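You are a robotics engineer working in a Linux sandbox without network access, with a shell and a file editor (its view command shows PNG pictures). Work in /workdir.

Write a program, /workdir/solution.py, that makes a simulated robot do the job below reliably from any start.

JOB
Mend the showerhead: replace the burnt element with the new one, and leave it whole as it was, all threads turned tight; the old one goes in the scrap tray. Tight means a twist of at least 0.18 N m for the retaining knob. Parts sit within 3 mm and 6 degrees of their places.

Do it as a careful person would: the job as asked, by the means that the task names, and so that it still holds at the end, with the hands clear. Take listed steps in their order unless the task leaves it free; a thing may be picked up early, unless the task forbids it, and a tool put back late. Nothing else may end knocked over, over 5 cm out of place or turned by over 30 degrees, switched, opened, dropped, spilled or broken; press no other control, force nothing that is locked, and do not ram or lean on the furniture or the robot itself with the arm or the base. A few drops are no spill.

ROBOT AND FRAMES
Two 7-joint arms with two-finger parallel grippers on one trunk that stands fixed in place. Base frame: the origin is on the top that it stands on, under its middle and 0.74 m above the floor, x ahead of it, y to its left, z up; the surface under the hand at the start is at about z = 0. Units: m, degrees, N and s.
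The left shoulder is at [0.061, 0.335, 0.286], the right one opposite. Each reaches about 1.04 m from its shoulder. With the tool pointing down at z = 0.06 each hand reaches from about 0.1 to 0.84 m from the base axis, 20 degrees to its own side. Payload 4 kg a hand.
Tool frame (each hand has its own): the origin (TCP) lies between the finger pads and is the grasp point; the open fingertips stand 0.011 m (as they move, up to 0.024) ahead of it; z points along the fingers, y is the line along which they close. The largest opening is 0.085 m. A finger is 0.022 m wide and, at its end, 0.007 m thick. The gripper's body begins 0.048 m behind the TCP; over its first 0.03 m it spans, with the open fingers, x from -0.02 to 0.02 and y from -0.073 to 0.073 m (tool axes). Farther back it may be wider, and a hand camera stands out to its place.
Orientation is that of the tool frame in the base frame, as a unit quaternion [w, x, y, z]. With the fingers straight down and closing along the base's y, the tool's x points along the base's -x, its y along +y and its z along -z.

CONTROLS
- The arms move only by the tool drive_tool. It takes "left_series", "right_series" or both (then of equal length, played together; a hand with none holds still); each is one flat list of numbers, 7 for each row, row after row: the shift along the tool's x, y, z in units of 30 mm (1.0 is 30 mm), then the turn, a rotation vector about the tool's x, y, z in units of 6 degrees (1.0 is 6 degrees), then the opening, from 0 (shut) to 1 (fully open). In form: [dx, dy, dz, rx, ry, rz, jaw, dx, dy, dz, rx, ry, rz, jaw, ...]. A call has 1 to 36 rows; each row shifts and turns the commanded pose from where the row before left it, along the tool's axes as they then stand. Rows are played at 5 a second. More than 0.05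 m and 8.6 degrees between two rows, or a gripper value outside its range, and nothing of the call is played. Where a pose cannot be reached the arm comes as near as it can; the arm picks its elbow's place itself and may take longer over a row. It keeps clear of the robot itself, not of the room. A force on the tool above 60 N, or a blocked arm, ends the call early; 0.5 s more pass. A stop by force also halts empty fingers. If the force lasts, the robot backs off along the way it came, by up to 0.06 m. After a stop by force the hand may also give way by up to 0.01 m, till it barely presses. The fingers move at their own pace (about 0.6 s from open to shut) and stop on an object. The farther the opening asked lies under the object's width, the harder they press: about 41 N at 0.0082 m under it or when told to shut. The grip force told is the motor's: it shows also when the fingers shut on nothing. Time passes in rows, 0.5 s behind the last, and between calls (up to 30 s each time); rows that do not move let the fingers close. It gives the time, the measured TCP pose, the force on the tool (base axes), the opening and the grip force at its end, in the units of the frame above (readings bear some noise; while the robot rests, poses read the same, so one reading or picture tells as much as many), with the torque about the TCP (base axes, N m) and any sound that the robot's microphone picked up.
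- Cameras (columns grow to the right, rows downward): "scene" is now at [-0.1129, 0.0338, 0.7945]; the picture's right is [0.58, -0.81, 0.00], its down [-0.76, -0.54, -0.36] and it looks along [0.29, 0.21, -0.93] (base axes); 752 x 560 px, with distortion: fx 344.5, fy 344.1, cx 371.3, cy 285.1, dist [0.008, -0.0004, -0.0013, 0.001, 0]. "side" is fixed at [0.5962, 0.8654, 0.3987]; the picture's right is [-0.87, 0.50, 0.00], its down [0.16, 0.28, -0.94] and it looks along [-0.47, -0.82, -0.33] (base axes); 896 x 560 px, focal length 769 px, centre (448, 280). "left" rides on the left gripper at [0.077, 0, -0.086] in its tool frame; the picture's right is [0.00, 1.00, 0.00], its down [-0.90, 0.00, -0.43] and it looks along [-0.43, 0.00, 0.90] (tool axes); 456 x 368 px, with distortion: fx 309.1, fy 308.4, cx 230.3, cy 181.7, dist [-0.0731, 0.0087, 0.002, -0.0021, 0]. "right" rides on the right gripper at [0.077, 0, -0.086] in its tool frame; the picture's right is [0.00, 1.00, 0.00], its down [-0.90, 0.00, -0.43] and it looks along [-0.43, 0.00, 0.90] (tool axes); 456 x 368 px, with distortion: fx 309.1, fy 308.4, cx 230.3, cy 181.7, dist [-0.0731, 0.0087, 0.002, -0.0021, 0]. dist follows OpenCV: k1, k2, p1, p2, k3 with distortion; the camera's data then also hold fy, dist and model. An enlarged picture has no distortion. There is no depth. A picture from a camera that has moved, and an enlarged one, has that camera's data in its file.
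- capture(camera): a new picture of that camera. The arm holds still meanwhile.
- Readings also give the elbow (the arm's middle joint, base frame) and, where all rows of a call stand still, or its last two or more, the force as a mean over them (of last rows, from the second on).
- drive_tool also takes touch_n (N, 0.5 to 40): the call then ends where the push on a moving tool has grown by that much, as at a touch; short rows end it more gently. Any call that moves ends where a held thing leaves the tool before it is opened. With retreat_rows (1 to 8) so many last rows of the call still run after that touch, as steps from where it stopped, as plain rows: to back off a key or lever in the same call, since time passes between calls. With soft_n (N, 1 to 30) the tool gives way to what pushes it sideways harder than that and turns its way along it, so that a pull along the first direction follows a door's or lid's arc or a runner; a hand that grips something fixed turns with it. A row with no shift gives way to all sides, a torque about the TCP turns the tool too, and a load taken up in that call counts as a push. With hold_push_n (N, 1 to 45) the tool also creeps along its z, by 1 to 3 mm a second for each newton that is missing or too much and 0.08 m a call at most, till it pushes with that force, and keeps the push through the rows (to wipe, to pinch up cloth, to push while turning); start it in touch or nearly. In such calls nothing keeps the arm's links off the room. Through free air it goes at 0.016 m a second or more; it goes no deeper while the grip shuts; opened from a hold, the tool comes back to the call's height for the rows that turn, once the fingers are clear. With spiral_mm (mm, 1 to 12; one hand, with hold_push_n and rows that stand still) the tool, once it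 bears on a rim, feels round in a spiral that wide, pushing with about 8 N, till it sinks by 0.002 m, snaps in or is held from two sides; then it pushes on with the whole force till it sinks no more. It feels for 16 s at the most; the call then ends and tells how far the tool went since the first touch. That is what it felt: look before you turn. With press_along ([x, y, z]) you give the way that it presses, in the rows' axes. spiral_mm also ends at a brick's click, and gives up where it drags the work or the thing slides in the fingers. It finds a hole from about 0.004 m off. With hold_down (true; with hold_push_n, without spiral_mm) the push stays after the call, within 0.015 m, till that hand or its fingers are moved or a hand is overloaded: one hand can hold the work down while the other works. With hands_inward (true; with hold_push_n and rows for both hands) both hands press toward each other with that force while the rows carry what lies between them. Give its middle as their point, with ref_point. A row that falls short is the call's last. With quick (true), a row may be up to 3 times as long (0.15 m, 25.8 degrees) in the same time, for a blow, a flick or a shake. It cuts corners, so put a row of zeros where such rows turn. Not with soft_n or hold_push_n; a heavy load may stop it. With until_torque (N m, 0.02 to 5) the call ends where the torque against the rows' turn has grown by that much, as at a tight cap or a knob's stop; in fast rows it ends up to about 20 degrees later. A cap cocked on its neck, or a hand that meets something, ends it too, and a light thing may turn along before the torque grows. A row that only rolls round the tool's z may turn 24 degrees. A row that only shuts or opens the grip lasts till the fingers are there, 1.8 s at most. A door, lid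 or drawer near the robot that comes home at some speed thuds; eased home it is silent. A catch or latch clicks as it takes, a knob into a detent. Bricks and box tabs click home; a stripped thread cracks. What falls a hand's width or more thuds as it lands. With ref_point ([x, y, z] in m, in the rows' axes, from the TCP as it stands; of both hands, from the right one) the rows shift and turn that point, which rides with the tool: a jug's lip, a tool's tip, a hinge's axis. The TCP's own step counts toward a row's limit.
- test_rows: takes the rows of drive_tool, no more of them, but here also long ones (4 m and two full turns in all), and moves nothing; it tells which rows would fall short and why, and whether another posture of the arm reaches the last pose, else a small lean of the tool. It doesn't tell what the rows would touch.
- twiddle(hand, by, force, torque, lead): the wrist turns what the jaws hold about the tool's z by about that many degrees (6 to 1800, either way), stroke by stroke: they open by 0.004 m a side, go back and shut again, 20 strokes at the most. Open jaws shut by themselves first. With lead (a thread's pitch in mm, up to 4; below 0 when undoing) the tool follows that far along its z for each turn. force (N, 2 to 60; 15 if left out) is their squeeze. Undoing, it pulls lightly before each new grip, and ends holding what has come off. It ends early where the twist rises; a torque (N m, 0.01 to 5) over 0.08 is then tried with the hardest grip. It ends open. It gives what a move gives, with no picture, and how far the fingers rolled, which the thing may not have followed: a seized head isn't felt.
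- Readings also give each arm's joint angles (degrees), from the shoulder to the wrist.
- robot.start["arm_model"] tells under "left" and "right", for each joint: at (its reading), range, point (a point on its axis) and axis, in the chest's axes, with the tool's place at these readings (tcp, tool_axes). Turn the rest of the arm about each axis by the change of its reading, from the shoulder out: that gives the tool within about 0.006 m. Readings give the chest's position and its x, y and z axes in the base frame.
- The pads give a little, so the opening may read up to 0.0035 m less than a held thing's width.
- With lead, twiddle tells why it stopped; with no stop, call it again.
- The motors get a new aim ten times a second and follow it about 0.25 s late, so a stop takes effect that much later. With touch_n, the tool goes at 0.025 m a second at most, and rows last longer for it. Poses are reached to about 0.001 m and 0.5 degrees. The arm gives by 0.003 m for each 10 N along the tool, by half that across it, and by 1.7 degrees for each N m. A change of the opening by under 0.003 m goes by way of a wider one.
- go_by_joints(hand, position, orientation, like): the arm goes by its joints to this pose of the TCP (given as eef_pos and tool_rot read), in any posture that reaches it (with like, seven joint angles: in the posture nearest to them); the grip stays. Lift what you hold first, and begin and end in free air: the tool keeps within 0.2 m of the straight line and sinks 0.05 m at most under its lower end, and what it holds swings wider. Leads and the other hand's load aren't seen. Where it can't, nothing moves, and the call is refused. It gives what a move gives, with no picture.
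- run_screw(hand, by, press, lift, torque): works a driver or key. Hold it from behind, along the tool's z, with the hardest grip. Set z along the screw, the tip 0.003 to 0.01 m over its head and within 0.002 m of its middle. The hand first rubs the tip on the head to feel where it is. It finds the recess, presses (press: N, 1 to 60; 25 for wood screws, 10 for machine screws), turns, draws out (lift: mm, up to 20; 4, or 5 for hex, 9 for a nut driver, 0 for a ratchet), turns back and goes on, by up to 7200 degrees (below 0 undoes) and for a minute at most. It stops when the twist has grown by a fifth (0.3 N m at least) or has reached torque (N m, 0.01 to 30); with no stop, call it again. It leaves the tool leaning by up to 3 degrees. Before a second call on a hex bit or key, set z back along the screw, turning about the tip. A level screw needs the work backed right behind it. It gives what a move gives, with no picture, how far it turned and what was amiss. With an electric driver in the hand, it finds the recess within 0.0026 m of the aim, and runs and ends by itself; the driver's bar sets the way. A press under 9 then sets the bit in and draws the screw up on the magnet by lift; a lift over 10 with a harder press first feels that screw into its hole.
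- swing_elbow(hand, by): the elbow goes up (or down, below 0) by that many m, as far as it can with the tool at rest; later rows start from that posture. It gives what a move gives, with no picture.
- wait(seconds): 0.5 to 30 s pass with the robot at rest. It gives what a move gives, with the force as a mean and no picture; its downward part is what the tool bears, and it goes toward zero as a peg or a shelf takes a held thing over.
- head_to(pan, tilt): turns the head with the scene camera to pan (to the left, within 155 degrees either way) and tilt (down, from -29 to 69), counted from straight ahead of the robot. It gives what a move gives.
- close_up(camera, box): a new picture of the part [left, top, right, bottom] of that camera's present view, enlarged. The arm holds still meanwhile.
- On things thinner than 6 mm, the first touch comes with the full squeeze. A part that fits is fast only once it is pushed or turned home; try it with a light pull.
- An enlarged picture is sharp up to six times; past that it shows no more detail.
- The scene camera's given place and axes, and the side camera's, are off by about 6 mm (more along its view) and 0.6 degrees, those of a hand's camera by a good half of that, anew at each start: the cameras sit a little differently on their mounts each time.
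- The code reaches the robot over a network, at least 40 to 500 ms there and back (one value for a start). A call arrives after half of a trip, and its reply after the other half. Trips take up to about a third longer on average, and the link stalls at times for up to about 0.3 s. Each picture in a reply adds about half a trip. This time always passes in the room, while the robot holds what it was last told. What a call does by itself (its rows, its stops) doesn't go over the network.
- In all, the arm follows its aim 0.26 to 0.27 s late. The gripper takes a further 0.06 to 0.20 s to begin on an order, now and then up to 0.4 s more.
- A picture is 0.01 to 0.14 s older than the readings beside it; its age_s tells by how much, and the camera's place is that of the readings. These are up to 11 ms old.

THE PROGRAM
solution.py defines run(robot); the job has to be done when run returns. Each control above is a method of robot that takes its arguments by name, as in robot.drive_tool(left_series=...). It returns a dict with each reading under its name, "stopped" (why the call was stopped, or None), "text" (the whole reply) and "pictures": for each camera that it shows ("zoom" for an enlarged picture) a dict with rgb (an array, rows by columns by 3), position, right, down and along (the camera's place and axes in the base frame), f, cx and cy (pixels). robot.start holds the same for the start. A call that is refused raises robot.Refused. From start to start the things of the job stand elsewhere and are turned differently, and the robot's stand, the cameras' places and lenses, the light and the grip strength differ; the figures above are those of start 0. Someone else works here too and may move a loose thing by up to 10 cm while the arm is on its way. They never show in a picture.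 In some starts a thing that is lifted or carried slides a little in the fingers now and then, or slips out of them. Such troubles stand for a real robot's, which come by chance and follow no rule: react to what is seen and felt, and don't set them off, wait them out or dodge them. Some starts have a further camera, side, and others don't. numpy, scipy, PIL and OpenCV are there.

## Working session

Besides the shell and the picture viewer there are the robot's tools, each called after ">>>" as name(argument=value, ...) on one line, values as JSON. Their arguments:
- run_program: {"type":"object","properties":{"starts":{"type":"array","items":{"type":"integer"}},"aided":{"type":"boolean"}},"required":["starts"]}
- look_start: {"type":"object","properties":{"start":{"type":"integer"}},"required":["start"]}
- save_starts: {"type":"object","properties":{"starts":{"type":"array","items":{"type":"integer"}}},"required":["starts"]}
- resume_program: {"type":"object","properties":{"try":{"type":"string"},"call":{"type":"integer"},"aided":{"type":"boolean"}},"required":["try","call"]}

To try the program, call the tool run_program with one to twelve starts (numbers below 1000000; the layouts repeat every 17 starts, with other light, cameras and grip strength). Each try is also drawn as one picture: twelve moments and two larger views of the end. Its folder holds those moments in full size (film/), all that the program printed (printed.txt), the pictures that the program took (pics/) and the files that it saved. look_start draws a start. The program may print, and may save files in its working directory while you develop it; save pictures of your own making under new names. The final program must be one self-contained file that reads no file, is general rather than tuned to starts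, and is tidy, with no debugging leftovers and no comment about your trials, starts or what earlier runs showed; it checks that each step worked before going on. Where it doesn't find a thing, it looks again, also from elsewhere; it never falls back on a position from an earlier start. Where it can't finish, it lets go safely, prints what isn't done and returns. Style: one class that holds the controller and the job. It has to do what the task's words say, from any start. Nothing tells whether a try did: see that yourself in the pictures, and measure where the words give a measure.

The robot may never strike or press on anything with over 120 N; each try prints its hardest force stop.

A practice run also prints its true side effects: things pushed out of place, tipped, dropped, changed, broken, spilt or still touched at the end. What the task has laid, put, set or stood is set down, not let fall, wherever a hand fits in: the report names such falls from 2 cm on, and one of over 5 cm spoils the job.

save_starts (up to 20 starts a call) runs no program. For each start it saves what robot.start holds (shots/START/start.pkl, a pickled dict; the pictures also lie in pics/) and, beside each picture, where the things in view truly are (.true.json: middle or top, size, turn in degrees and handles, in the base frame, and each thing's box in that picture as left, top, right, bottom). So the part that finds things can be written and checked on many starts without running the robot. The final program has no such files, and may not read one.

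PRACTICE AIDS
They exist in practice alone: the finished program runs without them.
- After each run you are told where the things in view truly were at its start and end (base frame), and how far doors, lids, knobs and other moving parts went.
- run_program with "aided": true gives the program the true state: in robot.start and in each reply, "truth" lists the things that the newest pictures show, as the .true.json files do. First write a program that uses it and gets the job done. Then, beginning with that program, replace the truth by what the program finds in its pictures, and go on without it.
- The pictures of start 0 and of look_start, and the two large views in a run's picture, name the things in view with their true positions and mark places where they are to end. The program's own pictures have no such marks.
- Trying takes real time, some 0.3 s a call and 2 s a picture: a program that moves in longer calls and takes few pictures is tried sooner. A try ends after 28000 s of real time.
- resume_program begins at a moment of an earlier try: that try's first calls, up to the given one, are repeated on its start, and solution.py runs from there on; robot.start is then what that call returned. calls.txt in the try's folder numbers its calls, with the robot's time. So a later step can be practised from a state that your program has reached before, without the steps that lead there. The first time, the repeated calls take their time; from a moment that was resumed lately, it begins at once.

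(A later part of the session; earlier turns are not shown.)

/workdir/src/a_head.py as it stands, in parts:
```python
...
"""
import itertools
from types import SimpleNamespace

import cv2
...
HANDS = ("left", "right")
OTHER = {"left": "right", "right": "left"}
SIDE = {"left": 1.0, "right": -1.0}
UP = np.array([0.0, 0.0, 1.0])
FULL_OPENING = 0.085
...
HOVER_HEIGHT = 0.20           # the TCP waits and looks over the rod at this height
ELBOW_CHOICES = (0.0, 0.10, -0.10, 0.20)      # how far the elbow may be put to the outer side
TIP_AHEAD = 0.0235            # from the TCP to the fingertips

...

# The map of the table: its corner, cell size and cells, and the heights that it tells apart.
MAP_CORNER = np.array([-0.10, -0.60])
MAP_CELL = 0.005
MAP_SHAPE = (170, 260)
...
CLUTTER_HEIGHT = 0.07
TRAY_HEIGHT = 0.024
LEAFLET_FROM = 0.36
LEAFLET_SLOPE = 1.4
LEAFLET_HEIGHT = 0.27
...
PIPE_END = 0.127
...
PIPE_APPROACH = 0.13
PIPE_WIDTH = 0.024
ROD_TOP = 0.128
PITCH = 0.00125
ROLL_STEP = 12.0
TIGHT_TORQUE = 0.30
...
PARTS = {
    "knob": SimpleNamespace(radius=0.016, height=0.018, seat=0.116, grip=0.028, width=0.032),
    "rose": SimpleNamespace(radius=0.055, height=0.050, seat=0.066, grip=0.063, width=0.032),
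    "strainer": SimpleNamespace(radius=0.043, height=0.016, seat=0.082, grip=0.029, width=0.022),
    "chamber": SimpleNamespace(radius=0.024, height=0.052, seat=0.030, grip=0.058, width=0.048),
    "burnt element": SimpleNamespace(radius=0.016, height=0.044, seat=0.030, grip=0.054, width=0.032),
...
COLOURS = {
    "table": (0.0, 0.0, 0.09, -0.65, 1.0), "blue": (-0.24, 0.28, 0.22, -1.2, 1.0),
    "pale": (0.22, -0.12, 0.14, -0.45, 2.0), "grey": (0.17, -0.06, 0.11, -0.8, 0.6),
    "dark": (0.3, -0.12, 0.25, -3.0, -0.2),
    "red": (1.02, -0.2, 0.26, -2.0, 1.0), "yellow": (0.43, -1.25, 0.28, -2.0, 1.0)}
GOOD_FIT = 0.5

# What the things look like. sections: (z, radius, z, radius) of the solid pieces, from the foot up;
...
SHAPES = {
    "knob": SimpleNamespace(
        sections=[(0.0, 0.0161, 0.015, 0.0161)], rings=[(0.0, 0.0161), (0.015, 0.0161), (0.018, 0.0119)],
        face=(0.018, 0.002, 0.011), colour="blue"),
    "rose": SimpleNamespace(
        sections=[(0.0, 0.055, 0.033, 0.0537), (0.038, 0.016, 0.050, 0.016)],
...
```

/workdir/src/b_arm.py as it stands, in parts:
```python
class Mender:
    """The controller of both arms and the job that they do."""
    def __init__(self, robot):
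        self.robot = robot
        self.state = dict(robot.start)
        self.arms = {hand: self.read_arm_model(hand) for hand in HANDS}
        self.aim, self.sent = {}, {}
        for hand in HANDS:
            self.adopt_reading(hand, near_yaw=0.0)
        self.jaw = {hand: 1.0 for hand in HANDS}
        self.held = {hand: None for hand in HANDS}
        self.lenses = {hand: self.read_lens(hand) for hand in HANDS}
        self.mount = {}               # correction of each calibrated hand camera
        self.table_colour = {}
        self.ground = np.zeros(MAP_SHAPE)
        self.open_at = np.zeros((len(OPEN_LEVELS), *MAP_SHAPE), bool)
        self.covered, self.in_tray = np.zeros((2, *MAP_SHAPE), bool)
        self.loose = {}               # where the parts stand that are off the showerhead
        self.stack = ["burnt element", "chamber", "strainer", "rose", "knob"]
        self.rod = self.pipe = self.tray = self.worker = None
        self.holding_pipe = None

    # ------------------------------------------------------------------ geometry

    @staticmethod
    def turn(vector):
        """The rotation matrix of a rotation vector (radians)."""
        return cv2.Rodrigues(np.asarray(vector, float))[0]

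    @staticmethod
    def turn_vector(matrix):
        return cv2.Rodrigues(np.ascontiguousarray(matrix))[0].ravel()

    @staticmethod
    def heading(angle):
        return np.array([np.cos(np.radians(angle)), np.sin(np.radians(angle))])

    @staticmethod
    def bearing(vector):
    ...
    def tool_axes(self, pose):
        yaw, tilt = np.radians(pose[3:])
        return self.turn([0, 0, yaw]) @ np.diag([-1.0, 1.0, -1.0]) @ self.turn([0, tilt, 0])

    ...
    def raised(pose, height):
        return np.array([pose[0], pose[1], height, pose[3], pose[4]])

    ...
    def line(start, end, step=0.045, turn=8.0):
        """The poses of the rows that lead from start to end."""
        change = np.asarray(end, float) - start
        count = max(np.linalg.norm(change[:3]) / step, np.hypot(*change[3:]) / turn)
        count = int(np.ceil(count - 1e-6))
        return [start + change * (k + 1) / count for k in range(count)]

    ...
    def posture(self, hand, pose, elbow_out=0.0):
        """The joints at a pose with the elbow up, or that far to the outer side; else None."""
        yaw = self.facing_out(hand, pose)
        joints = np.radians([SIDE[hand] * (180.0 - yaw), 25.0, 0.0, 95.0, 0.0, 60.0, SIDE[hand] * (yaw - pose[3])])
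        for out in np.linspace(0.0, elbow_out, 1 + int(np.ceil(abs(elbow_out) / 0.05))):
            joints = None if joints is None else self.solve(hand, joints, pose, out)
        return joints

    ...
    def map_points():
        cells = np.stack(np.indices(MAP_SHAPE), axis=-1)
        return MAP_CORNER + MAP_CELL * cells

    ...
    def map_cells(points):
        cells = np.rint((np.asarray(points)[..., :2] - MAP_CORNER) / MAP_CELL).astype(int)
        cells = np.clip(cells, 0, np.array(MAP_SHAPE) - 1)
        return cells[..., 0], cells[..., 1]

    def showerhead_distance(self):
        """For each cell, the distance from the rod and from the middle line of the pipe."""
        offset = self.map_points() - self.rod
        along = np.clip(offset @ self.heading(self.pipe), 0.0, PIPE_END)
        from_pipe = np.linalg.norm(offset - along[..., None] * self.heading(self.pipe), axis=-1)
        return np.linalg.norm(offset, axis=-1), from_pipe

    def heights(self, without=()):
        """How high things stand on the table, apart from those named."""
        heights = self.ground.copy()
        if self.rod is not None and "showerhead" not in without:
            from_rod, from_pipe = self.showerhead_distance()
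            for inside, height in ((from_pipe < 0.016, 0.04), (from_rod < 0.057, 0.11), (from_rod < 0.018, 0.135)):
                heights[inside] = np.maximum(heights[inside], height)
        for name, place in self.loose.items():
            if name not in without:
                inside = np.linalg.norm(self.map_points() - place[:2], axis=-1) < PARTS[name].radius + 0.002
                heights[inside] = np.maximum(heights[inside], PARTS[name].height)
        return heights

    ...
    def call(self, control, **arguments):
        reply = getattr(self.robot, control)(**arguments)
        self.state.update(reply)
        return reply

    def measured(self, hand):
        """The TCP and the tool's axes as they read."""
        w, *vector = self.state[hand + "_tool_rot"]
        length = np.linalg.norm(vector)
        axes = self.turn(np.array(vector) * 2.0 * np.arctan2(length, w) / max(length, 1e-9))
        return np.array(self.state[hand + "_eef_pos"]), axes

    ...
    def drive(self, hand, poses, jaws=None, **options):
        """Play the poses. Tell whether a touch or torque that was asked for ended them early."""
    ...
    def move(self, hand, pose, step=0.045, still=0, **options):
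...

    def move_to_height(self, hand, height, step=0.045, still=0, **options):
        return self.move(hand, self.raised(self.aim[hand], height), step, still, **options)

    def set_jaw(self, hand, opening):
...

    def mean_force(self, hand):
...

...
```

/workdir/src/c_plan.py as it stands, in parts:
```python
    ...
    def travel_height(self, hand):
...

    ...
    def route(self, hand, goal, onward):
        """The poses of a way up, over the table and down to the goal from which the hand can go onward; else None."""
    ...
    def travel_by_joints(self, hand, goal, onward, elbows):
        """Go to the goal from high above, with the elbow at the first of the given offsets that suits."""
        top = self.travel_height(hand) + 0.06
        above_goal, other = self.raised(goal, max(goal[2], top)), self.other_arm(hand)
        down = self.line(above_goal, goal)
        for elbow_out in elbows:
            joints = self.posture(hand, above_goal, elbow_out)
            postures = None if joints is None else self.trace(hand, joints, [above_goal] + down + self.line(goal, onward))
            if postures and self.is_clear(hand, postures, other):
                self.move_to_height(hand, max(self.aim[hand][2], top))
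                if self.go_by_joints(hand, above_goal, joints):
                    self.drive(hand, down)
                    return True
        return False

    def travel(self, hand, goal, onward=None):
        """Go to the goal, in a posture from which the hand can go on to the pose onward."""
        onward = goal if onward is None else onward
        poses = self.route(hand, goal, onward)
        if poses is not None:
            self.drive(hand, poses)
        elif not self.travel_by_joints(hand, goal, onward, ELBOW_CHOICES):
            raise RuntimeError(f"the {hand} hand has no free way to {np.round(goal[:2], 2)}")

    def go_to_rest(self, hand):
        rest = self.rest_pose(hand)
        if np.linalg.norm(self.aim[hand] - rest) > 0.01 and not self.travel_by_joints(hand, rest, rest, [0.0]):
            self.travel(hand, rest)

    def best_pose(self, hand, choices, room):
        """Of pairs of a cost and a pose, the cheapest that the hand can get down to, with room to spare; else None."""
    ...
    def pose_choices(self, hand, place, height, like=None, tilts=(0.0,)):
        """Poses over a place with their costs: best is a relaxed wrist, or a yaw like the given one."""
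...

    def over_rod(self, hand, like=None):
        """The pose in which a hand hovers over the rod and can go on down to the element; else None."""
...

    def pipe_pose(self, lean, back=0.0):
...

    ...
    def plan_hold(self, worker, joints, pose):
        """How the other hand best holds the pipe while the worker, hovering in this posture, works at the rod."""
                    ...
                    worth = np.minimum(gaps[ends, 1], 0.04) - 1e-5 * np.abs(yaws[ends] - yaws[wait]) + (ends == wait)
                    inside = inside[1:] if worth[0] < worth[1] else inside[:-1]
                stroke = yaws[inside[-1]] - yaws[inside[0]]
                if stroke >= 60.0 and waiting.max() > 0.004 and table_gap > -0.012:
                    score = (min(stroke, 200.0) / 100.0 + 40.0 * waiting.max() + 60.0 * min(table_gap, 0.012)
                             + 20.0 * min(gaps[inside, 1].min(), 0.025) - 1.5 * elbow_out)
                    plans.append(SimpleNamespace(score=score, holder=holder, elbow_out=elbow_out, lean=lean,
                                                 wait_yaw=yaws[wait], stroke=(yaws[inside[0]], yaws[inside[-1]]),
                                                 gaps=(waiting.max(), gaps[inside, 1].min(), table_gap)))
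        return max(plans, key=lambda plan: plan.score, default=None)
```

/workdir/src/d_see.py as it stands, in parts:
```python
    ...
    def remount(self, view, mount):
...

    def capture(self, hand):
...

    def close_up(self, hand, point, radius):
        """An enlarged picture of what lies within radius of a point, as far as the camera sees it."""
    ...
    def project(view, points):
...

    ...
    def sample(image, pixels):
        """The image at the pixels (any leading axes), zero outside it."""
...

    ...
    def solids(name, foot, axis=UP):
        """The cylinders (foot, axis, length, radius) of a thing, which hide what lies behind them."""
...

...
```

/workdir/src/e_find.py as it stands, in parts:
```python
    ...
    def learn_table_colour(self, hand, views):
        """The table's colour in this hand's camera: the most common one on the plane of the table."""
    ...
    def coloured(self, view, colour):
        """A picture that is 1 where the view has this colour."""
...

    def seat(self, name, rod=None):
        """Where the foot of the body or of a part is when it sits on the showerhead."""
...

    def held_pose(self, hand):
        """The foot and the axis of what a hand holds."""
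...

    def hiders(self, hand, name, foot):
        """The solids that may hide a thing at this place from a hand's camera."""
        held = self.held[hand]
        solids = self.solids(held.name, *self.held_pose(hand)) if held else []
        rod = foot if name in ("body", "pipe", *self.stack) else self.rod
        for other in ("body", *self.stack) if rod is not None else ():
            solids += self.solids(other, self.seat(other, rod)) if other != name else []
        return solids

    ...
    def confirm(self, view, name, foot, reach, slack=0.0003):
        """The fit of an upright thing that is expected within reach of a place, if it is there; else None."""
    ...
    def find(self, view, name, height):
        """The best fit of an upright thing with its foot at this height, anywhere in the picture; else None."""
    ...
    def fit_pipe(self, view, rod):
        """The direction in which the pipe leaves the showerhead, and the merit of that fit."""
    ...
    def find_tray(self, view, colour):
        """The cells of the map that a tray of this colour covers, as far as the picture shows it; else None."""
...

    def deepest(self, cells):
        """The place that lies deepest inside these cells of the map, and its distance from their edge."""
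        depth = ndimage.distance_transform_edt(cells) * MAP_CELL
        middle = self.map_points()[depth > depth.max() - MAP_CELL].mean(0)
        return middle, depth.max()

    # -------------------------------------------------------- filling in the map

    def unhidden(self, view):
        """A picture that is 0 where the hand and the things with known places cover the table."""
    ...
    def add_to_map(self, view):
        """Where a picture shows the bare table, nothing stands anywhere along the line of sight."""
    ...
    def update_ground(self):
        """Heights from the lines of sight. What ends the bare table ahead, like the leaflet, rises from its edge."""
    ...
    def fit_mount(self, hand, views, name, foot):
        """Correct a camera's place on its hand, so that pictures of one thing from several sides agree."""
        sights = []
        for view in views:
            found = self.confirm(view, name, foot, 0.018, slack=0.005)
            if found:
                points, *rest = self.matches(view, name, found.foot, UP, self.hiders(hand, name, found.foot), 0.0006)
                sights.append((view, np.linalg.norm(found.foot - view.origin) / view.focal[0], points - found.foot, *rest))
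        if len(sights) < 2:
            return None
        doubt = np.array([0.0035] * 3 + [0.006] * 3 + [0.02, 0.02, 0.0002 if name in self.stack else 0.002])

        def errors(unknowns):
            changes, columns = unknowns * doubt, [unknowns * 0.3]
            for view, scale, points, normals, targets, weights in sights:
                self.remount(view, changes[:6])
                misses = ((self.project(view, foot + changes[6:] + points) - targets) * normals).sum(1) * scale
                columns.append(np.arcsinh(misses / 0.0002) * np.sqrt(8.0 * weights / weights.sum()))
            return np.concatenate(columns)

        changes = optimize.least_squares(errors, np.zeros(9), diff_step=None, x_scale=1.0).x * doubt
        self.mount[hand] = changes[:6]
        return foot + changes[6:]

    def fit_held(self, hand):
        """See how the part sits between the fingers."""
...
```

```bash
cd /workdir && cat > src/f_look.py <<'EOF'

    # ------------------------------------------------------------------- looking

    def look_around(self, hand, poses):
        """Pictures from a hand's place of rest and from those of the poses that it can reach."""
        self.go_to_rest(OTHER[hand])
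        self.go_to_rest(hand)
        yield self.capture(hand)
        for x, y, z, turn, tilt in poses:
            pose = np.array([x, y * SIDE[hand], z, 180.0 + turn * SIDE[hand], tilt])
            way = self.route(hand, pose, pose)
            if way is not None:
                self.drive(hand, way + [pose])
                yield self.capture(hand)

    def look_again(self, hand):
        """Pictures from where the hand is, from higher up, and then from all over the table."""
        yield self.capture(hand)
        start = self.aim[hand]
        for aside in (0.0, 0.08, -0.08):
            pose = self.raised(start + np.r_[aside * self.heading(start[3] + 90.0), 0.0, 0.0, -start[4]], 0.33)
            way = self.route(hand, pose, pose)
            if way is not None:
                self.drive(hand, way + [pose])
                yield self.capture(hand)
        for poses in SURVEYS:
            for looker in (hand, OTHER[hand]):
                yield from self.look_around(looker, poses)

    def find_showerhead(self, view):
        """The merit of the fit, the place of the rod and the direction of the pipe; else None."""
        name = self.top_shape()
        if "knob" in self.stack:
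            knob = self.find(view, "knob", PARTS["knob"].seat)
            found = knob and self.confirm(view, name, self.seat(name, knob.foot), 0.004, slack=0.003)
        else:
            found = self.find(view, name, self.seat(name)[2])
        if not found or found.score < SURE_FIT:
            return None
        pipe, merit = self.fit_pipe(view, found.foot)
        return (self.merit(found) + merit, found.foot[:2], pipe) if merit > 0.1 else None

    def find_loose(self, view, name):
        found = self.find(view, name, 0.002)
        return found if found and found.score > SURE_FIT else None

    def find_scrap_tray(self, view):
        cells = self.find_tray(view, "red")
        return cells if cells is not None and self.depth(cells).max() > 0.042 else None

    def survey(self):
        """Find the showerhead, the new element and the scrap tray, and map the table."""
        for hand in HANDS:
            self.move_to_height(hand, max(self.aim[hand][2], 0.36))
        for hand in sorted(HANDS, key=lambda hand: -SIDE[hand] * self.aim[hand][1]):
            self.go_to_rest(hand)
        views = []
        for poses in SURVEYS:
            for hand in HANDS:
                views += self.look_around(hand, poses)
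                self.learn_table_colour(hand, [view for view in views if view.hand == hand])
            heads = list(filter(None, map(self.find_showerhead, views)))
            if heads:
                _, self.rod, self.pipe = max(heads, key=lambda head: head[0])
            elements = list(filter(None, (self.find_loose(view, "new element") for view in views)))
            trays = [cells for cells in map(self.find_scrap_tray, views) if cells is not None]
            if heads and elements and trays:
                self.loose["new element"] = max(elements, key=self.merit).foot
                self.tray = max(trays, key=np.sum)
                for view in views:
                    self.add_to_map(view)
                return
        things = (("the showerhead", heads), ("the new element", elements), ("the scrap tray", trays))
        raise RuntimeError(" and ".join(name for name, found in things if not found) + " could not be found")

    def search_for(self, hand, name, finder):
        """What the finder makes of the first picture that shows the thing."""
        for view in self.look_again(hand):
            found = finder(view)
            if found is not None:
                return found
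        raise RuntimeError(f"the {name} could not be found")

    def calibrate(self, hand, name, foot):
        """Look at a thing from two heights and several sides, to learn where the camera sits on the hand."""
        start, views = self.aim[hand], []
        middle, radius = foot + SHAPES[name].face[0] * UP, max(radius for _, radius in SHAPES[name].rings) + 0.018
        for rise, turn in ((0.06, 0.0), (0.0, 0.0), (0.0, 64.0), (0.0, -64.0)):
            for share in (1.0, 0.5):
                pose = start + share * np.array([0.0, 0.0, rise, turn, 0.0])
                way = self.route(hand, pose, pose)
                if way is not None:
                    self.drive(hand, way + [pose])
                    views.append(self.close_up(hand, middle, radius))
                    break
        self.travel(hand, start)
        for _ in range(2):
            foot = self.fit_mount(hand, views, name, foot)

    def top_shape(self):
        return "rose" if "rose" in self.stack else "body"

    def measure_rod(self, radius=0.07):
        """Measure the rod's place from where the worker is. Give the picture, or None if the rod is not there."""
        name = self.top_shape()
        view = self.close_up(self.worker, np.r_[self.rod, SHAPES[name].face[0] + self.seat(name)[2]], radius)
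        calibrated = self.worker in self.mount
        found = self.confirm(view, name, self.seat(name), 0.016, slack=0.0003 if calibrated else 0.005)
        if found:
            self.rod = found.foot[:2]
        return view if found else None

    def follow_showerhead(self):
        _, self.rod, self.pipe = self.search_for(self.worker, "showerhead", self.find_showerhead)

    def hover_pose(self):
        """The pose in which the worker hovers over the rod."""
        pose = self.over_rod(self.worker, self.rod_yaw)
        if pose is None:
            raise RuntimeError(f"the {self.worker} hand can not get at the showerhead")
        self.rod_yaw = pose[3]
        return self.raised(pose, self.hover_height(self.worker))

    def hover_height(self, hand):
        return max(HOVER_HEIGHT, self.travel_height(hand))

    def view_showerhead(self):
        """Bring the worker over the showerhead and measure it. A wide load stays aside, out of the camera's way."""
        hand = self.worker
        radius = PARTS[self.held[hand].name].radius if self.held[hand] else 0.0
        for _ in range(3):
            self.go_to_rest(OTHER[hand])
            hover = self.hover_pose()
            aside = hover + np.r_[(radius + 0.015) * self.heading(hover[3]), 0.0, 0.0, 0.0]
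            if radius < 0.03:
                self.travel(hand, hover, self.raised(hover, PARTS["new element"].seat + PARTS["new element"].grip))
            else:
                self.travel_to_either(hand, (aside, hover), hover)
            if self.measure_rod():
                if hand not in self.mount:
                    self.calibrate(hand, self.top_shape(), self.seat(self.top_shape()))
                    continue
                return
            self.follow_showerhead()
        raise RuntimeError("the showerhead could not be measured")

    def view_pipe(self):
        """Measure the showerhead with its pipe from above, and end over the rod with the elbow up."""
        hand = self.worker
        for _ in range(3):
            self.go_to_rest(OTHER[hand])
            hover = self.hover_pose()
            high = self.raised(hover + np.r_[0.04 * self.heading(self.pipe), 0.0, 0.0, 0.0], 0.27)
            if not self.travel_by_joints(hand, high, hover, ELBOW_CHOICES):
                self.travel(hand, high, hover)
            view = self.measure_rod(radius=0.13)
            pipe, merit = self.fit_pipe(view, self.rod) if view else (None, 0.0)
            if merit > 0.1:
                self.pipe = pipe
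                return self.view_showerhead()
            self.follow_showerhead()
        raise RuntimeError("the showerhead's pipe could not be measured")

    def is_bare(self, hand, place, radius):
        """Look at the table round a place, and enter in the map what stands there."""
        view = self.capture(hand)
        points = np.dstack([self.map_points(), np.zeros(MAP_SHAPE)])
        strange = cv2.erode(1.0 - self.coloured(view, "nearly table"), np.ones((5, 5))) * self.unhidden(view)
        taken = self.sample(strange, self.project(view, points)) > 0.5
        taken &= np.linalg.norm(points[..., :2] - place[:2], axis=-1) < radius + 0.03
        self.open_at &= ~taken
        self.covered |= taken
        self.update_ground()
        return np.sum(taken & (np.linalg.norm(points[..., :2] - place[:2], axis=-1) < radius)) < 3
EOF
cat > src/g_handle.py <<'EOF'

    # ---------------------------------------------------------- handling the parts

    def grip_height(self, name, tilt):
        """The TCP's height over a part's foot; a leaning hand reaches deeper."""
        return PARTS[name].grip - 0.00023 * abs(tilt)

    def open_for(self, name):
        return (PARTS[name].width + FINGER_ROOM) / FULL_OPENING

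    def holds(self, hand, name):
        return abs(self.state[hand + "_width"] - PARTS[name].width) < 0.0045

    def grasp(self, hand, name, foot):
        """Come down on a part, as the hand is now turned, and shut the fingers on it."""
        yaw, tilt = self.aim[hand][3:]
        pose = np.r_[foot + self.grip_height(name, tilt) * UP, yaw, tilt]
        self.jaw[hand] = self.open_for(name)
        self.drive(hand, [self.aim[hand]] + self.line(self.aim[hand], self.raised(pose, pose[2] + 0.028), step=0.03))
        if self.move(hand, pose, step=0.005, touch_n=6.0) and self.aim[hand][2] > pose[2] + 0.002:
            raise RuntimeError(f"the fingers met something on the way down to the {name}")
        self.set_jaw(hand, 0.0)
        if not self.holds(hand, name):
            self.set_jaw(hand, PARTS[name].width + FINGER_ROOM)
            raise RuntimeError(f"the fingers missed the {name}")
        tcp, tool = self.measured(hand)
        self.held[hand] = SimpleNamespace(name=name, foot=tool.T @ (foot - tcp) * [1.0, 0.0, 1.0],
                                          axis=self.tool_axes(pose).T @ UP)

    def let_go(self, hand):
        """Open the fingers, and tell where the part's foot stands."""
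        foot = self.held_pose(hand)[0]
        name, self.held[hand] = self.held[hand].name, None
        self.set_jaw(hand, PARTS[name].width + FINGER_ROOM)
        return foot

    def upright_tilt(self, hand):
        """The hand's tilt at which what it holds stands upright."""
        axis = self.held[hand].axis
        return np.degrees(np.arctan2(axis[0], -axis[2]))

    def carrying_pose(self, hand, foot, yaw, lean=0.0):
        """The pose in which the held part has its foot at this place."""
        pose = np.array([0.0, 0.0, 0.0, yaw, self.upright_tilt(hand) + lean])
        pose[:3] = foot - self.tool_axes(pose) @ self.held[hand].foot
        return pose

    def lower(self, hand, pose, slowly_from):
        """Lower the held part to the pose, slowly from this far above. Tell how much higher it came to rest."""
        self.move(hand, self.raised(pose, pose[2] + slowly_from), step=0.025)
        self.move(hand, self.raised(pose, pose[2] - 0.006), step=0.004, touch_n=4.0)
        return self.measured(hand)[0][2] - pose[2]

    def lift(self, hand, foot_height):
        rise = foot_height - self.held_pose(hand)[0][2]
        self.move_to_height(hand, self.aim[hand][2] + max(rise, 0.0), step=0.008)

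    def reach_for(self, hand, name, tilts):
        """The cost and the pose for grasping a loose part; else None."""
        foot = self.loose[name]
        like = self.parked_yaw.get((hand, name))
        choices = [choice for tilt in tilts
                   for choice in self.pose_choices(hand, foot, foot[2] + self.grip_height(name, tilt), like, [tilt])]
        return (self.best_pose(hand, choices, self.room([name]))
                or self.best_pose(hand, [(cost + 2.0, pose) for cost, pose in choices], self.room([name, "clutter"])))

    def pick_up(self, hand, name, pose):
        """Look at a loose part and take it. Tell False if it turned out to be elsewhere."""
        self.go_to_rest(OTHER[hand])
        self.travel(hand, self.raised(pose, HOVER_HEIGHT), pose)
        foot, part = self.loose[name], PARTS[name]
        for _ in range(2):
            view = self.close_up(hand, foot + part.height * UP, part.radius + 0.03)
            found = self.confirm(view, name, foot, 0.016, slack=0.002 if hand in self.mount else 0.005)
            if not found:
                self.loose[name] = self.search_for(hand, name, lambda view: self.find_loose(view, name)).foot
                return False
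            self.loose[name] = foot = np.r_[found.foot[:2], np.clip(found.foot[2], 0.0, TRAY_FLOOR)]
            if hand in self.mount:
                break
            self.calibrate(hand, name, foot)
        self.grasp(hand, name, foot)
        del self.loose[name]
        self.lift(hand, foot[2] + 0.03)
        return True

    def fetch(self, hand, name):
        """Take a loose part with the hand upright. One that can't be had so is first put on a free place."""
        for _ in range(5):
            if self.held[OTHER[hand]]:
                self.park(OTHER[hand], taker=hand)
            if self.held[hand] and (self.held[hand].name != name or abs(self.upright_tilt(hand)) > MOST_TILT):
                self.park(hand, taker=hand)
            if self.held[hand]:
                return
            upright = self.reach_for(hand, name, [0.0])
            options = [(upright[0] - 1.5, hand, upright[1])] if upright else []
            if not upright or upright[0] > 1.5:
                for helper, extra in ((hand, 0.0), (OTHER[hand], 1.0)):
                    found = self.reach_for(helper, name, GRASP_TILTS)
                    options += [(found[0] + extra, helper, found[1])] if found else []
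            if not options:
                raise RuntimeError(f"neither hand can get at the {name}")
            _, helper, pose = min(options, key=lambda option: option[0])
            self.pick_up(helper, name, pose)
        raise RuntimeError(f"the {name} could not be picked up")

    def free_place(self, hand, taker):
        """The pose for setting the held part on the bare table, clear of the holder's way and where taker gets at it."""
        name, points, room = self.held[hand].name, self.map_points(), self.room()
        part, tilt = PARTS[name], self.upright_tilt(hand)
        spare = self.depth(self.open_at[0] & (self.heights() == 0.0)) - part.radius
        from_rod, from_way = self.showerhead_distance(HOLDER_WAY)
        cost = 3.0 * from_rod + 50.0 * (np.maximum(0.028 - spare, 0.0) + np.maximum(0.075 + part.radius - from_way, 0.0))
        cost += 10.0 * spare
        cost[(spare < 0.01) | (from_way < 0.035 + part.radius)] = np.inf
        if "new element" in self.loose:
            cost[np.linalg.norm(points - self.loose["new element"][:2], axis=-1) < 0.06 + part.radius] = np.inf
        best = (np.inf, None)
        while cost.min() < best[0]:
            cell = np.unravel_index(cost.argmin(), MAP_SHAPE)
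            place, place_cost = points[cell], cost[cell]
            cost[np.linalg.norm(points - place, axis=-1) < 0.025] = np.inf
            found = self.best_pose(hand, self.pose_choices(hand, place, self.grip_height(name, tilt), None, [tilt]), room)
            taken = found and (found if (taker, tilt) == (hand, 0.0) else self.best_pose(
                taker, self.pose_choices(taker, place, part.grip), room))
            if taken and place_cost + taken[0] + found[0] - abs(tilt) / 15.0 < best[0]:
                best = (place_cost + taken[0] + found[0] - abs(tilt) / 15.0, found[1])
        if best[1] is None:
            raise RuntimeError(f"there is no free place for the {name}")
        return best[1]

    def park(self, hand, taker):
        """Set the held part down on a free place."""
        name = self.held[hand].name
        for _ in range(4):
            pose = self.free_place(hand, taker)
            place = np.r_[pose[:2], 0.0]
            self.go_to_rest(OTHER[hand])
            self.travel(hand, self.raised(pose, self.hover_height(hand)), pose)
            if not self.is_bare(hand, place, PARTS[name].radius + 0.005):
                continue
            self.fit_held(hand)
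            if self.lower(hand, self.carrying_pose(hand, place, pose[3]), 0.022) < 0.005:
                self.loose[name] = self.let_go(hand) * [1.0, 1.0, 0.0]
                self.parked_yaw[hand, name] = pose[3]
                return
            self.open_at[0] &= np.linalg.norm(self.map_points() - place[:2], axis=-1) > PARTS[name].radius
        raise RuntimeError(f"the {name} could not be set down")

    def reach_tray(self, hand):
        """The cost and the pose for standing the burnt element in the scrap tray; else None."""
        depth = self.depth(self.tray)
        height = TRAY_FLOOR + PARTS["burnt element"].grip
        cells = [cell for cell in map(tuple, np.argwhere(depth > min(0.04, depth.max() - 0.008))) if not np.any(np.mod(cell, 2))]
        choices = [(cost + 30.0 * (depth.max() - depth[cell]), pose) for cell in cells[::len(cells) // 12 + 1]
                   for cost, pose in self.pose_choices(hand, self.map_points()[cell], height, None, TRAY_TILTS)[::2]]
        return self.best_pose(hand, choices, self.room(["burnt element"]))

    # ----------------------------------------------------------- holding the pipe

    def hold_pipe(self):
        """Take the pipe with the other hand while the worker waits over the rod."""
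        hand, holder = self.worker, OTHER[self.worker]
        self.view_pipe()
        plan = self.plan_hold(hand, self.joints(hand), self.aim[hand])
        if plan is None:
            self.worker = None
            raise RuntimeError("the hands have no room to work at the showerhead together")
        self.move(hand, np.r_[self.rod, HOVER_HEIGHT, plan.wait_yaw, 0.0])
        self.jaw[holder] = PIPE_OPENING / FULL_OPENING
        planned, grip = self.rod, self.pipe_pose(plan.lean)
        plan.retreat = self.pipe_pose(plan.lean, PIPE_APPROACH)
        if not self.travel_by_joints(holder, plan.retreat, grip, [plan.elbow_out]):
            raise RuntimeError(f"the {holder} hand has no free way to the pipe")
        self.hold = plan
        if not self.measure_rod() or np.linalg.norm(self.rod - planned) > 0.004:
            raise RuntimeError("the showerhead has been moved")
        self.move(holder, self.pipe_pose(plan.lean, 0.04))
        if self.move(holder, grip, step=0.006, touch_n=6.0):
            raise RuntimeError("the fingers met something on the way to the pipe")
        if abs(self.set_jaw(holder, 0.0) - PIPE_WIDTH) > 0.004:
            raise RuntimeError("the fingers missed the pipe")
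        view = self.measure_rod()
        if not view:
            raise RuntimeError("the showerhead could not be measured")
        return view

    def release_pipe(self):
        """Raise the worker to where it waits, and take the holder away."""
        hand, holder = OTHER[self.hold.holder], self.hold.holder
        waiting = np.r_[self.aim[hand][:3], self.hold.wait_yaw, self.aim[hand][4]]
        self.move(hand, waiting)
        self.move_to_height(hand, max(waiting[2], self.hover_height(hand)), step=0.03)
        self.set_jaw(holder, PIPE_OPENING)
        self.move(holder, self.hold.retreat, step=0.03)
        self.hold = None
        self.go_to_rest(holder)

    # ------------------------------------------------------------------ the knob

    def turn_knob(self, foot, yaw, step=ROLL_STEP, **options):
        """Turn the held knob along its thread. Give its new place, and whether the torque ended the turn."""
        hand = self.worker
        start = self.aim[hand][3]
        yaws = np.linspace(start, yaw, 1 + int(np.ceil(abs(yaw - start) / step - 1e-6)))
        stopped = self.drive(hand, [self.carrying_pose(hand, foot + PITCH * (turned - start) / 360.0 * UP, turned)
                                    for turned in yaws], **options)
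        return foot + PITCH * (self.aim[hand][3] - start) / 360.0 * UP, stopped

    def regrip_knob(self, foot, yaw):
        """Open the fingers, roll the hand to this yaw and take the knob again, in its middle."""
        hand, grip = self.worker, PARTS["knob"].grip
        start = np.r_[foot + grip * UP, self.aim[hand][3], 0.0]
        roll = [self.aim[hand], *self.line(self.aim[hand], start), start,
                *self.line(start, np.r_[start[:3], yaw, 0.0], turn=ROLL_STEP)]
        self.held[hand] = None
        self.drive(hand, roll + roll[-1:] * 2, [self.open_for("knob")] * len(roll) + [0.0] * 2)
        if not self.holds(hand, "knob"):
            raise RuntimeError("the fingers missed the knob")
        self.held[hand] = SimpleNamespace(name="knob", foot=grip * UP, axis=-UP)

    def knob_is_on_thread(self):
        """Try the held knob with a light pull."""
        hand = self.worker
        rest = self.aim[hand]
        for rise in (0.002, 0.004):
            self.drive(hand, [self.raised(rest, rest[2] + rise)] * 3)
            pull = -self.mean_force(hand)[2]
            if pull > 3.0:
                break
        self.drive(hand, [rest])
        return pull > 3.0

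    def twist(self):
        """The torque with which the knob resists being tightened."""
        readings = [self.state[self.worker + "_ft_torque"][2]]
        if readings[0] > 0.6 * TIGHT_TORQUE:
            readings += [self.call("wait", seconds=0.5)[self.worker + "_ft_torque"][2] for _ in range(2)]
        return np.median(readings)

    def tighten_knob(self, foot):
        """Go on in small turns. Give the knob's place, and whether it has become tight."""
        hand, (low, high) = self.worker, self.hold.stroke
        for turns in range(16):
            if self.aim[hand][3] < low + 3.0:
                self.regrip_knob(foot, min(low + 60.0, high))
            foot, _ = self.turn_knob(foot, self.aim[hand][3] - 3.0)
            twist = self.twist()
            if twist >= TIGHT_TORQUE:
                return foot, True
            if turns >= 3 and twist < 0.05 and foot[2] > PARTS["knob"].seat + 0.002:
                break
        return foot, False

    def start_thread(self):
        """Set the held knob on the rod and turn it till the thread takes. Give its place."""
        hand, (low, high) = self.worker, self.hold.stroke
        self.fit_held(hand)
        foot = np.r_[self.rod, THREAD_START]
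        self.move(hand, self.carrying_pose(hand, foot + 0.014 * UP, self.hold.wait_yaw), step=0.025)
        for _ in range(3):
            self.move(hand, self.carrying_pose(hand, foot + 0.014 * UP, high))
            height = self.lower(hand, self.carrying_pose(hand, foot, high), 0.014)
            if abs(height) < 0.004:
                pressed, _ = self.turn_knob(foot + (height - 0.001) * UP, low, step=8.0)
                self.move_to_height(hand, self.aim[hand][2] + 0.001)
                if self.knob_is_on_thread():
                    return foot + (pressed - foot - (height - 0.001) * UP)
            self.lift(hand, THREAD_START + 0.014)
        raise RuntimeError("the knob did not take on the thread")
EOF
cat > src/h_job.py <<'EOF'

    # ------------------------------------------------------------------- the job

    def choose_worker(self):
        """The worker is the hand that leaves the other the most room and best reaches the element and the tray."""
        merits = {}
        for hand in HANDS:
            hover = self.over_rod(hand)
            joints = None if hover is None else self.posture(hand, hover)
            plan = None if joints is None else self.plan_hold(hand, joints, hover)
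            if plan:
                errands = [self.reach_tray(hand)] + [self.reach_for(hand, name, [0.0]) for name in self.loose]
                merits[hand] = plan.score - sum(0.1 * found[0] if found else 0.6 for found in errands)
        if not merits:
            raise RuntimeError("the hands have no room to work at the showerhead together")
        self.worker, self.rod_yaw = max(merits, key=merits.get), None

    def seated(self, view, name):
        """The foot of a part on the rod, as the picture shows it; else None."""
        found = self.confirm(view, name, self.seat(name), 0.003, slack=0.003)
        return found and found.foot

    def unscrew_knob(self):
        hand = self.worker
        if "knob" in self.stack:
            view = self.hold_pipe()
            found = self.confirm(view, "knob", self.seat("knob") + 0.003 * UP, 0.005, slack=0.004)
            if not found:
                raise RuntimeError("the knob is not on the rod")
            foot = np.r_[found.foot[:2], np.clip(found.foot[2], PARTS["knob"].seat, THREAD_START)]
            self.grasp(hand, "knob", foot)
            self.held[hand].foot = PARTS["knob"].grip * UP
            low, high = self.hold.stroke
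            while True:
                foot, _ = self.turn_knob(foot, high)
                if foot[2] > PARTS["knob"].seat + 0.005 and not self.knob_is_on_thread():
                    break
                if foot[2] > ROD_TOP + 0.002:
                    raise RuntimeError("the knob does not come off")
                self.regrip_knob(foot, low)
            if self.move_to_height(hand, self.aim[hand][2] + 0.016, step=0.003, touch_n=5.0):
                raise RuntimeError("the knob is still on its thread")
            self.stack.remove("knob")
            self.release_pipe()
        if self.held[hand]:
            self.park(hand, taker=hand)

    def take_off(self, name):
        hand = self.worker
        if name in self.stack:
            self.view_showerhead()
            self.grasp(hand, name, self.seat(name))
            self.lift(hand, ROD_TOP + 0.008)
            self.stack.remove(name)
        if self.held[hand]:
            self.park(hand, taker=hand)

    def pull_element(self):
        hand, name = self.worker, "burnt element"
        if name in self.stack:
            self.hold_pipe()
            self.grasp(hand, name, self.seat(name))
            self.move_to_height(hand, self.aim[hand][2] + 0.012, step=0.002)
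            self.lift(hand, ROD_TOP + 0.008)
            self.stack.remove(name)
            self.release_pipe()

    def scrap_element(self):
        name = "burnt element"
        for _ in range(4):
            for hand in (self.worker, OTHER[self.worker]):
                found = self.reach_tray(hand)
                if found:
                    break
            else:
                raise RuntimeError("neither hand can get at the scrap tray")
            self.fetch(hand, name)
            pose = found[1]
            self.travel(hand, self.raised(pose, self.hover_height(hand)), pose)
            tray = self.find_scrap_tray(self.capture(hand))
            if tray is None or self.depth(tray)[self.map_cells(pose)] < 0.03:
                self.tray = self.search_for(hand, "scrap tray", self.find_scrap_tray)
                self.in_tray |= self.tray
                self.update_ground()
                continue
            self.fit_held(hand)
            foot = np.r_[pose[:2], TRAY_FLOOR + PARTS[name].radius * np.sin(np.radians(abs(pose[4])))]
            if abs(self.lower(hand, self.carrying_pose(hand, foot, pose[3], pose[4]), 0.03)) < 0.005:
                self.loose[name] = np.r_[self.let_go(hand)[:2], TRAY_FLOOR]
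                self.move_to_height(hand, HOVER_HEIGHT, step=0.03, still=1)
                self.capture(hand)
                return
        raise RuntimeError("the burnt element could not be set down in the scrap tray")

    def put_on(self, name):
        hand = self.worker
        if name not in self.stack:
            self.fetch(hand, name)
            for _ in range(3):
                self.view_showerhead()
                self.fit_held(hand)
                pose = self.carrying_pose(hand, self.seat(name), self.rod_yaw)
                height = self.lower(hand, pose, ROD_TOP + 0.018 - PARTS[name].seat)
                if name == "new element" and height < 0.008:
                    self.move(hand, self.raised(pose, pose[2] - 0.008), step=0.002, touch_n=20.0)
                    height = self.measured(hand)[0][2] - pose[2]
                if height < 0.003:
                    break
                self.lift(hand, ROD_TOP + 0.018)
            else:
                raise RuntimeError(f"the {name} did not go onto the rod")
            self.let_go(hand)
            self.stack.append(name)
        self.check_seat(name)

    def check_seat(self, name):
        self.view_showerhead()
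        view = self.close_up(self.worker, self.seat(name) + PARTS[name].height * UP, PARTS[name].radius + 0.015)
        found = self.confirm(view, name, self.seat(name), 0.004, slack=0.003)
        if not found or np.linalg.norm(found.foot - self.seat(name)) > 0.003:
            raise RuntimeError(f"the {name} does not sit in its place")

    def screw_knob(self):
        hand = self.worker
        if "knob" not in self.stack:
            self.fetch(hand, "knob")
        view = self.hold_pipe()
        if "knob" in self.stack:
            found = self.confirm(view, "knob", self.seat("knob") + 0.003 * UP, 0.005, slack=0.004)
            if not found:
                raise RuntimeError("the knob is not on the rod")
            foot = np.r_[found.foot[:2], np.clip(found.foot[2], PARTS["knob"].seat, THREAD_START)]
            self.grasp(hand, "knob", foot)
        else:
            foot = self.start_thread()
            self.stack.append("knob")
        low, high = self.hold.stroke
        turned, tight = 0.0, False
        while not tight:
            if turned > MOST_TURNS * 360.0:
                raise RuntimeError("the knob does not become tight")
            foot[2] = max(foot[2], PARTS["knob"].seat)
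            self.regrip_knob(foot, high)
            foot, stopped = self.turn_knob(foot, low, until_torque=0.12)
            turned += max(high - self.aim[hand][3], 30.0)
            if stopped:
                foot, tight = self.tighten_knob(foot)
        self.let_go(hand)
        self.release_pipe()
        self.check_seat("knob")

    def recover(self):
        """Get the hands into free air. What is on the rod stays there."""
        for hand in HANDS:
            held = self.held[hand]
            if held and (held.name in self.stack or not self.holds(hand, held.name)):
                foot = self.let_go(hand)
                if held.name not in self.stack:
                    self.loose[held.name] = foot * [1.0, 1.0, 0.0]
        if self.hold:
            hand = OTHER[self.hold.holder]
            if not self.held[hand]:
                self.set_jaw(hand, PARTS["knob"].width + FINGER_ROOM)
            self.move_to_height(hand, max(self.aim[hand][2], ROD_TOP + 0.012 + PARTS["knob"].grip), step=0.008)
            self.release_pipe()
        for hand in HANDS:
            self.move_to_height(hand, max(self.aim[hand][2], self.hover_height(hand)), step=0.01)

    def withdraw(self):
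        """Set down what is still held, and take both hands away."""
        for hand in HANDS:
            if self.held[hand]:
                self.park(hand, taker=hand)
        for hand in HANDS:
            self.go_to_rest(hand)

    def steps(self):
        covers = ("rose", "strainer", "chamber")
        return [("find the showerhead, the new element and the scrap tray", self.survey),
                ("unscrew the knob", self.unscrew_knob),
                *((f"take off the {name}", partial(self.take_off, name)) for name in covers),
                ("pull out the burnt element", self.pull_element),
                ("put the burnt element in the scrap tray", self.scrap_element),
                *((f"put on the {name}", partial(self.put_on, name)) for name in ("new element", *covers[::-1])),
                ("screw the knob tight", self.screw_knob)]

    def attempt(self, action):
        """Do something; if it goes wrong, say why and tell False."""
        try:
            action()
            return True
        except (RuntimeError, self.robot.Refused) as trouble:
            print(f"Trouble: {trouble}.")
            return False

    def do_step(self, action):
        for _ in range(TRIES):
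            ready = self.worker or self.tray is None or self.attempt(self.choose_worker)
            if ready and self.attempt(action):
                return True
            self.attempt(self.recover)
        return False

    def mend(self):
        steps = self.steps()
        while steps and self.do_step(steps[0][1]):
            steps.pop(0)
        self.attempt(self.withdraw)
        print("Not done: " + "; ".join(words for words, _ in steps) + "." if steps else "The showerhead is mended.")


def run(robot):
    Mender(robot).mend()
EOF
python - <<'EOF'
s=open('/workdir/src/a_head.py').read()
s=s.replace("import itertools\n","import itertools\nfrom functools import partial\n")
s=s.replace('''TIP_AHEAD = 0.0235 ''','''GRASP_TILTS = (0.0, 15.0, -15.0, 30.0, -30.0, 40.0, -40.0)
TRAY_TILTS = (0.0, 10.0, -10.0, 20.0, -20.0)
MOST_TILT = 10.0              # a part that leans more in the fingers is set down and taken anew
FINGER_ROOM = 0.015           # how much wider than a part the fingers open
TRIES = 4                     # for each step of the job
TIP_AHEAD = 0.0235 ''')
s=s.replace('''# The map of the table:''','''# Poses (x, y, z, turn, tilt) from which the left hand looks at the table; the right one mirrors them.
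SURVEYS = (
    ((0.40, 0.36, 0.38, 0.0, 12.0), (0.38, 0.11, 0.38, 0.0, 15.0), (0.25, 0.12, 0.38, 0.0, 12.0)),
    ((0.30, 0.62, 0.36, 70.0, 10.0), (0.33, 0.40, 0.36, -30.0, 0.0), (0.30, 0.20, 0.36, 30.0, 0.0),
     (0.22, 0.00, 0.36, -50.0, 10.0), (0.14, 0.10, 0.36, -80.0, 0.0)))

# The map of the table:''')
s=s.replace("TRAY_HEIGHT = 0.024\n","TRAY_HEIGHT = 0.024\nTRAY_FLOOR = 0.004\n")
s=s.replace("PIPE_WIDTH = 0.024\n","PIPE_WIDTH = 0.024\nPIPE_OPENING = 0.051\nHOLDER_WAY = 0.28              # this far from the rod, the holder is low over the table\n")
s=s.replace("PITCH = 0.00125\n","THREAD_START = 0.1245         # the height of the knob's foot where the thread takes\nPITCH = 0.00125\nMOST_TURNS = 11.0\n")
s=s.replace("GOOD_FIT = 0.5\n","GOOD_FIT = 0.5                # for a thing at its expected place\nSURE_FIT = 0.66               # for a thing found anywhere\n")
s=s.replace('''"table": (0.0, 0.0, 0.09, -0.65, 1.0), "blue": (-0.24, 0.28, 0.22, -1.2, 1.0),
''','''"table": (0.0, 0.0, 0.09, -0.65, 1.0), "nearly table": (0.0, 0.0, 0.16, -0.9, 1.0),
    "blue": (-0.24, 0.28, 0.22, -1.2, 1.0),
''')
open('/workdir/src/a_head.py','w').write(s)

s=open('/workdir/src/b_arm.py').read()
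s=s.replace('''        self.rod = self.pipe = self.tray = self.worker = None
        self.holding_pipe = None
''','''        self.parked_yaw = {}
        self.rod = self.pipe = self.tray = None
        self.worker = self.rod_yaw = None
        self.hold = None              # the plan by which the pipe is being held
''')
s=s.replace('''    def showerhead_distance(self):
        """For each cell, the distance from the rod and from the middle line of the pipe."""''','''    @staticmethod
    def depth(cells):
        """For each of these cells, the distance from their edge."""
        return ndimage.distance_transform_edt(cells) * MAP_CELL

    def showerhead_distance(self, length=PIPE_END):
        """For each cell, the distance from the rod and from a line of this length along the pipe."""''')
s=s.replace("0.0, PIPE_END)","0.0, length)")
s=s.replace('''        heights = self.ground.copy()
''','''        heights = self.ground.copy()
        if "clutter" in without:
            heights[heights <= CLUTTER_HEIGHT] = np.minimum(heights[heights <= CLUTTER_HEIGHT], TRAY_HEIGHT)
''')
open('/workdir/src/b_arm.py','w').write(s)

s=open('/workdir/src/c_plan.py').read()
s=s.replace('''                    self.drive(hand, down)
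''','''                    self.drive(hand, down + [goal])
''')
s=s.replace('''        if poses is not None:
            self.drive(hand, poses)
''','''        if poses is not None:
            self.drive(hand, poses + poses[-1:])
''')
s=s.replace('''    def go_to_rest(self, hand):''','''    def travel_to_either(self, hand, goals, onward):
        """Go to the first of the goals that has a free way."""
        for goal in goals[:-1]:
            try:
                return self.travel(hand, goal, onward)
            except LookupError:
                pass
        return self.travel(hand, goals[-1], onward)

    def go_to_rest(self, hand):''')
s=s.replace(''',
                                                 gaps=(waiting.max(), gaps[inside, 1].min(), table_gap)))''','''))''')
open('/workdir/src/c_plan.py','w').write(s)

s=open('/workdir/src/e_find.py').read()
a=s.index('    def deepest('); b=s.index('    # -------------------------------------------------------- filling')
s=s[:a]+s[b:]
s=s.replace('''        solids = self.solids(held.name, *self.held_pose(hand)) if held else []
''','''        solids = self.solids(held.name, *self.held_pose(hand)) if held else []
        solids += [(np.r_[arm.base, 0.0], UP, 0.3, 0.046) for arm in self.arms.values()]
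''')
s=s.replace('''        if len(sights) < 2:
            return None
''','''        if len(sights) < 2:
            raise RuntimeError(f"the {hand} camera could not be calibrated")
''')
s=s.replace(", diff_step=None, x_scale=1.0","")
s=s.replace('''        sights = []
        for view in views:
''','''        sights = []
        for view in views:
            self.remount(view, self.mount.get(hand, np.zeros(6)))
''')
open('/workdir/src/e_find.py','w').write(s)
EOF
```

```text
(no output)
```

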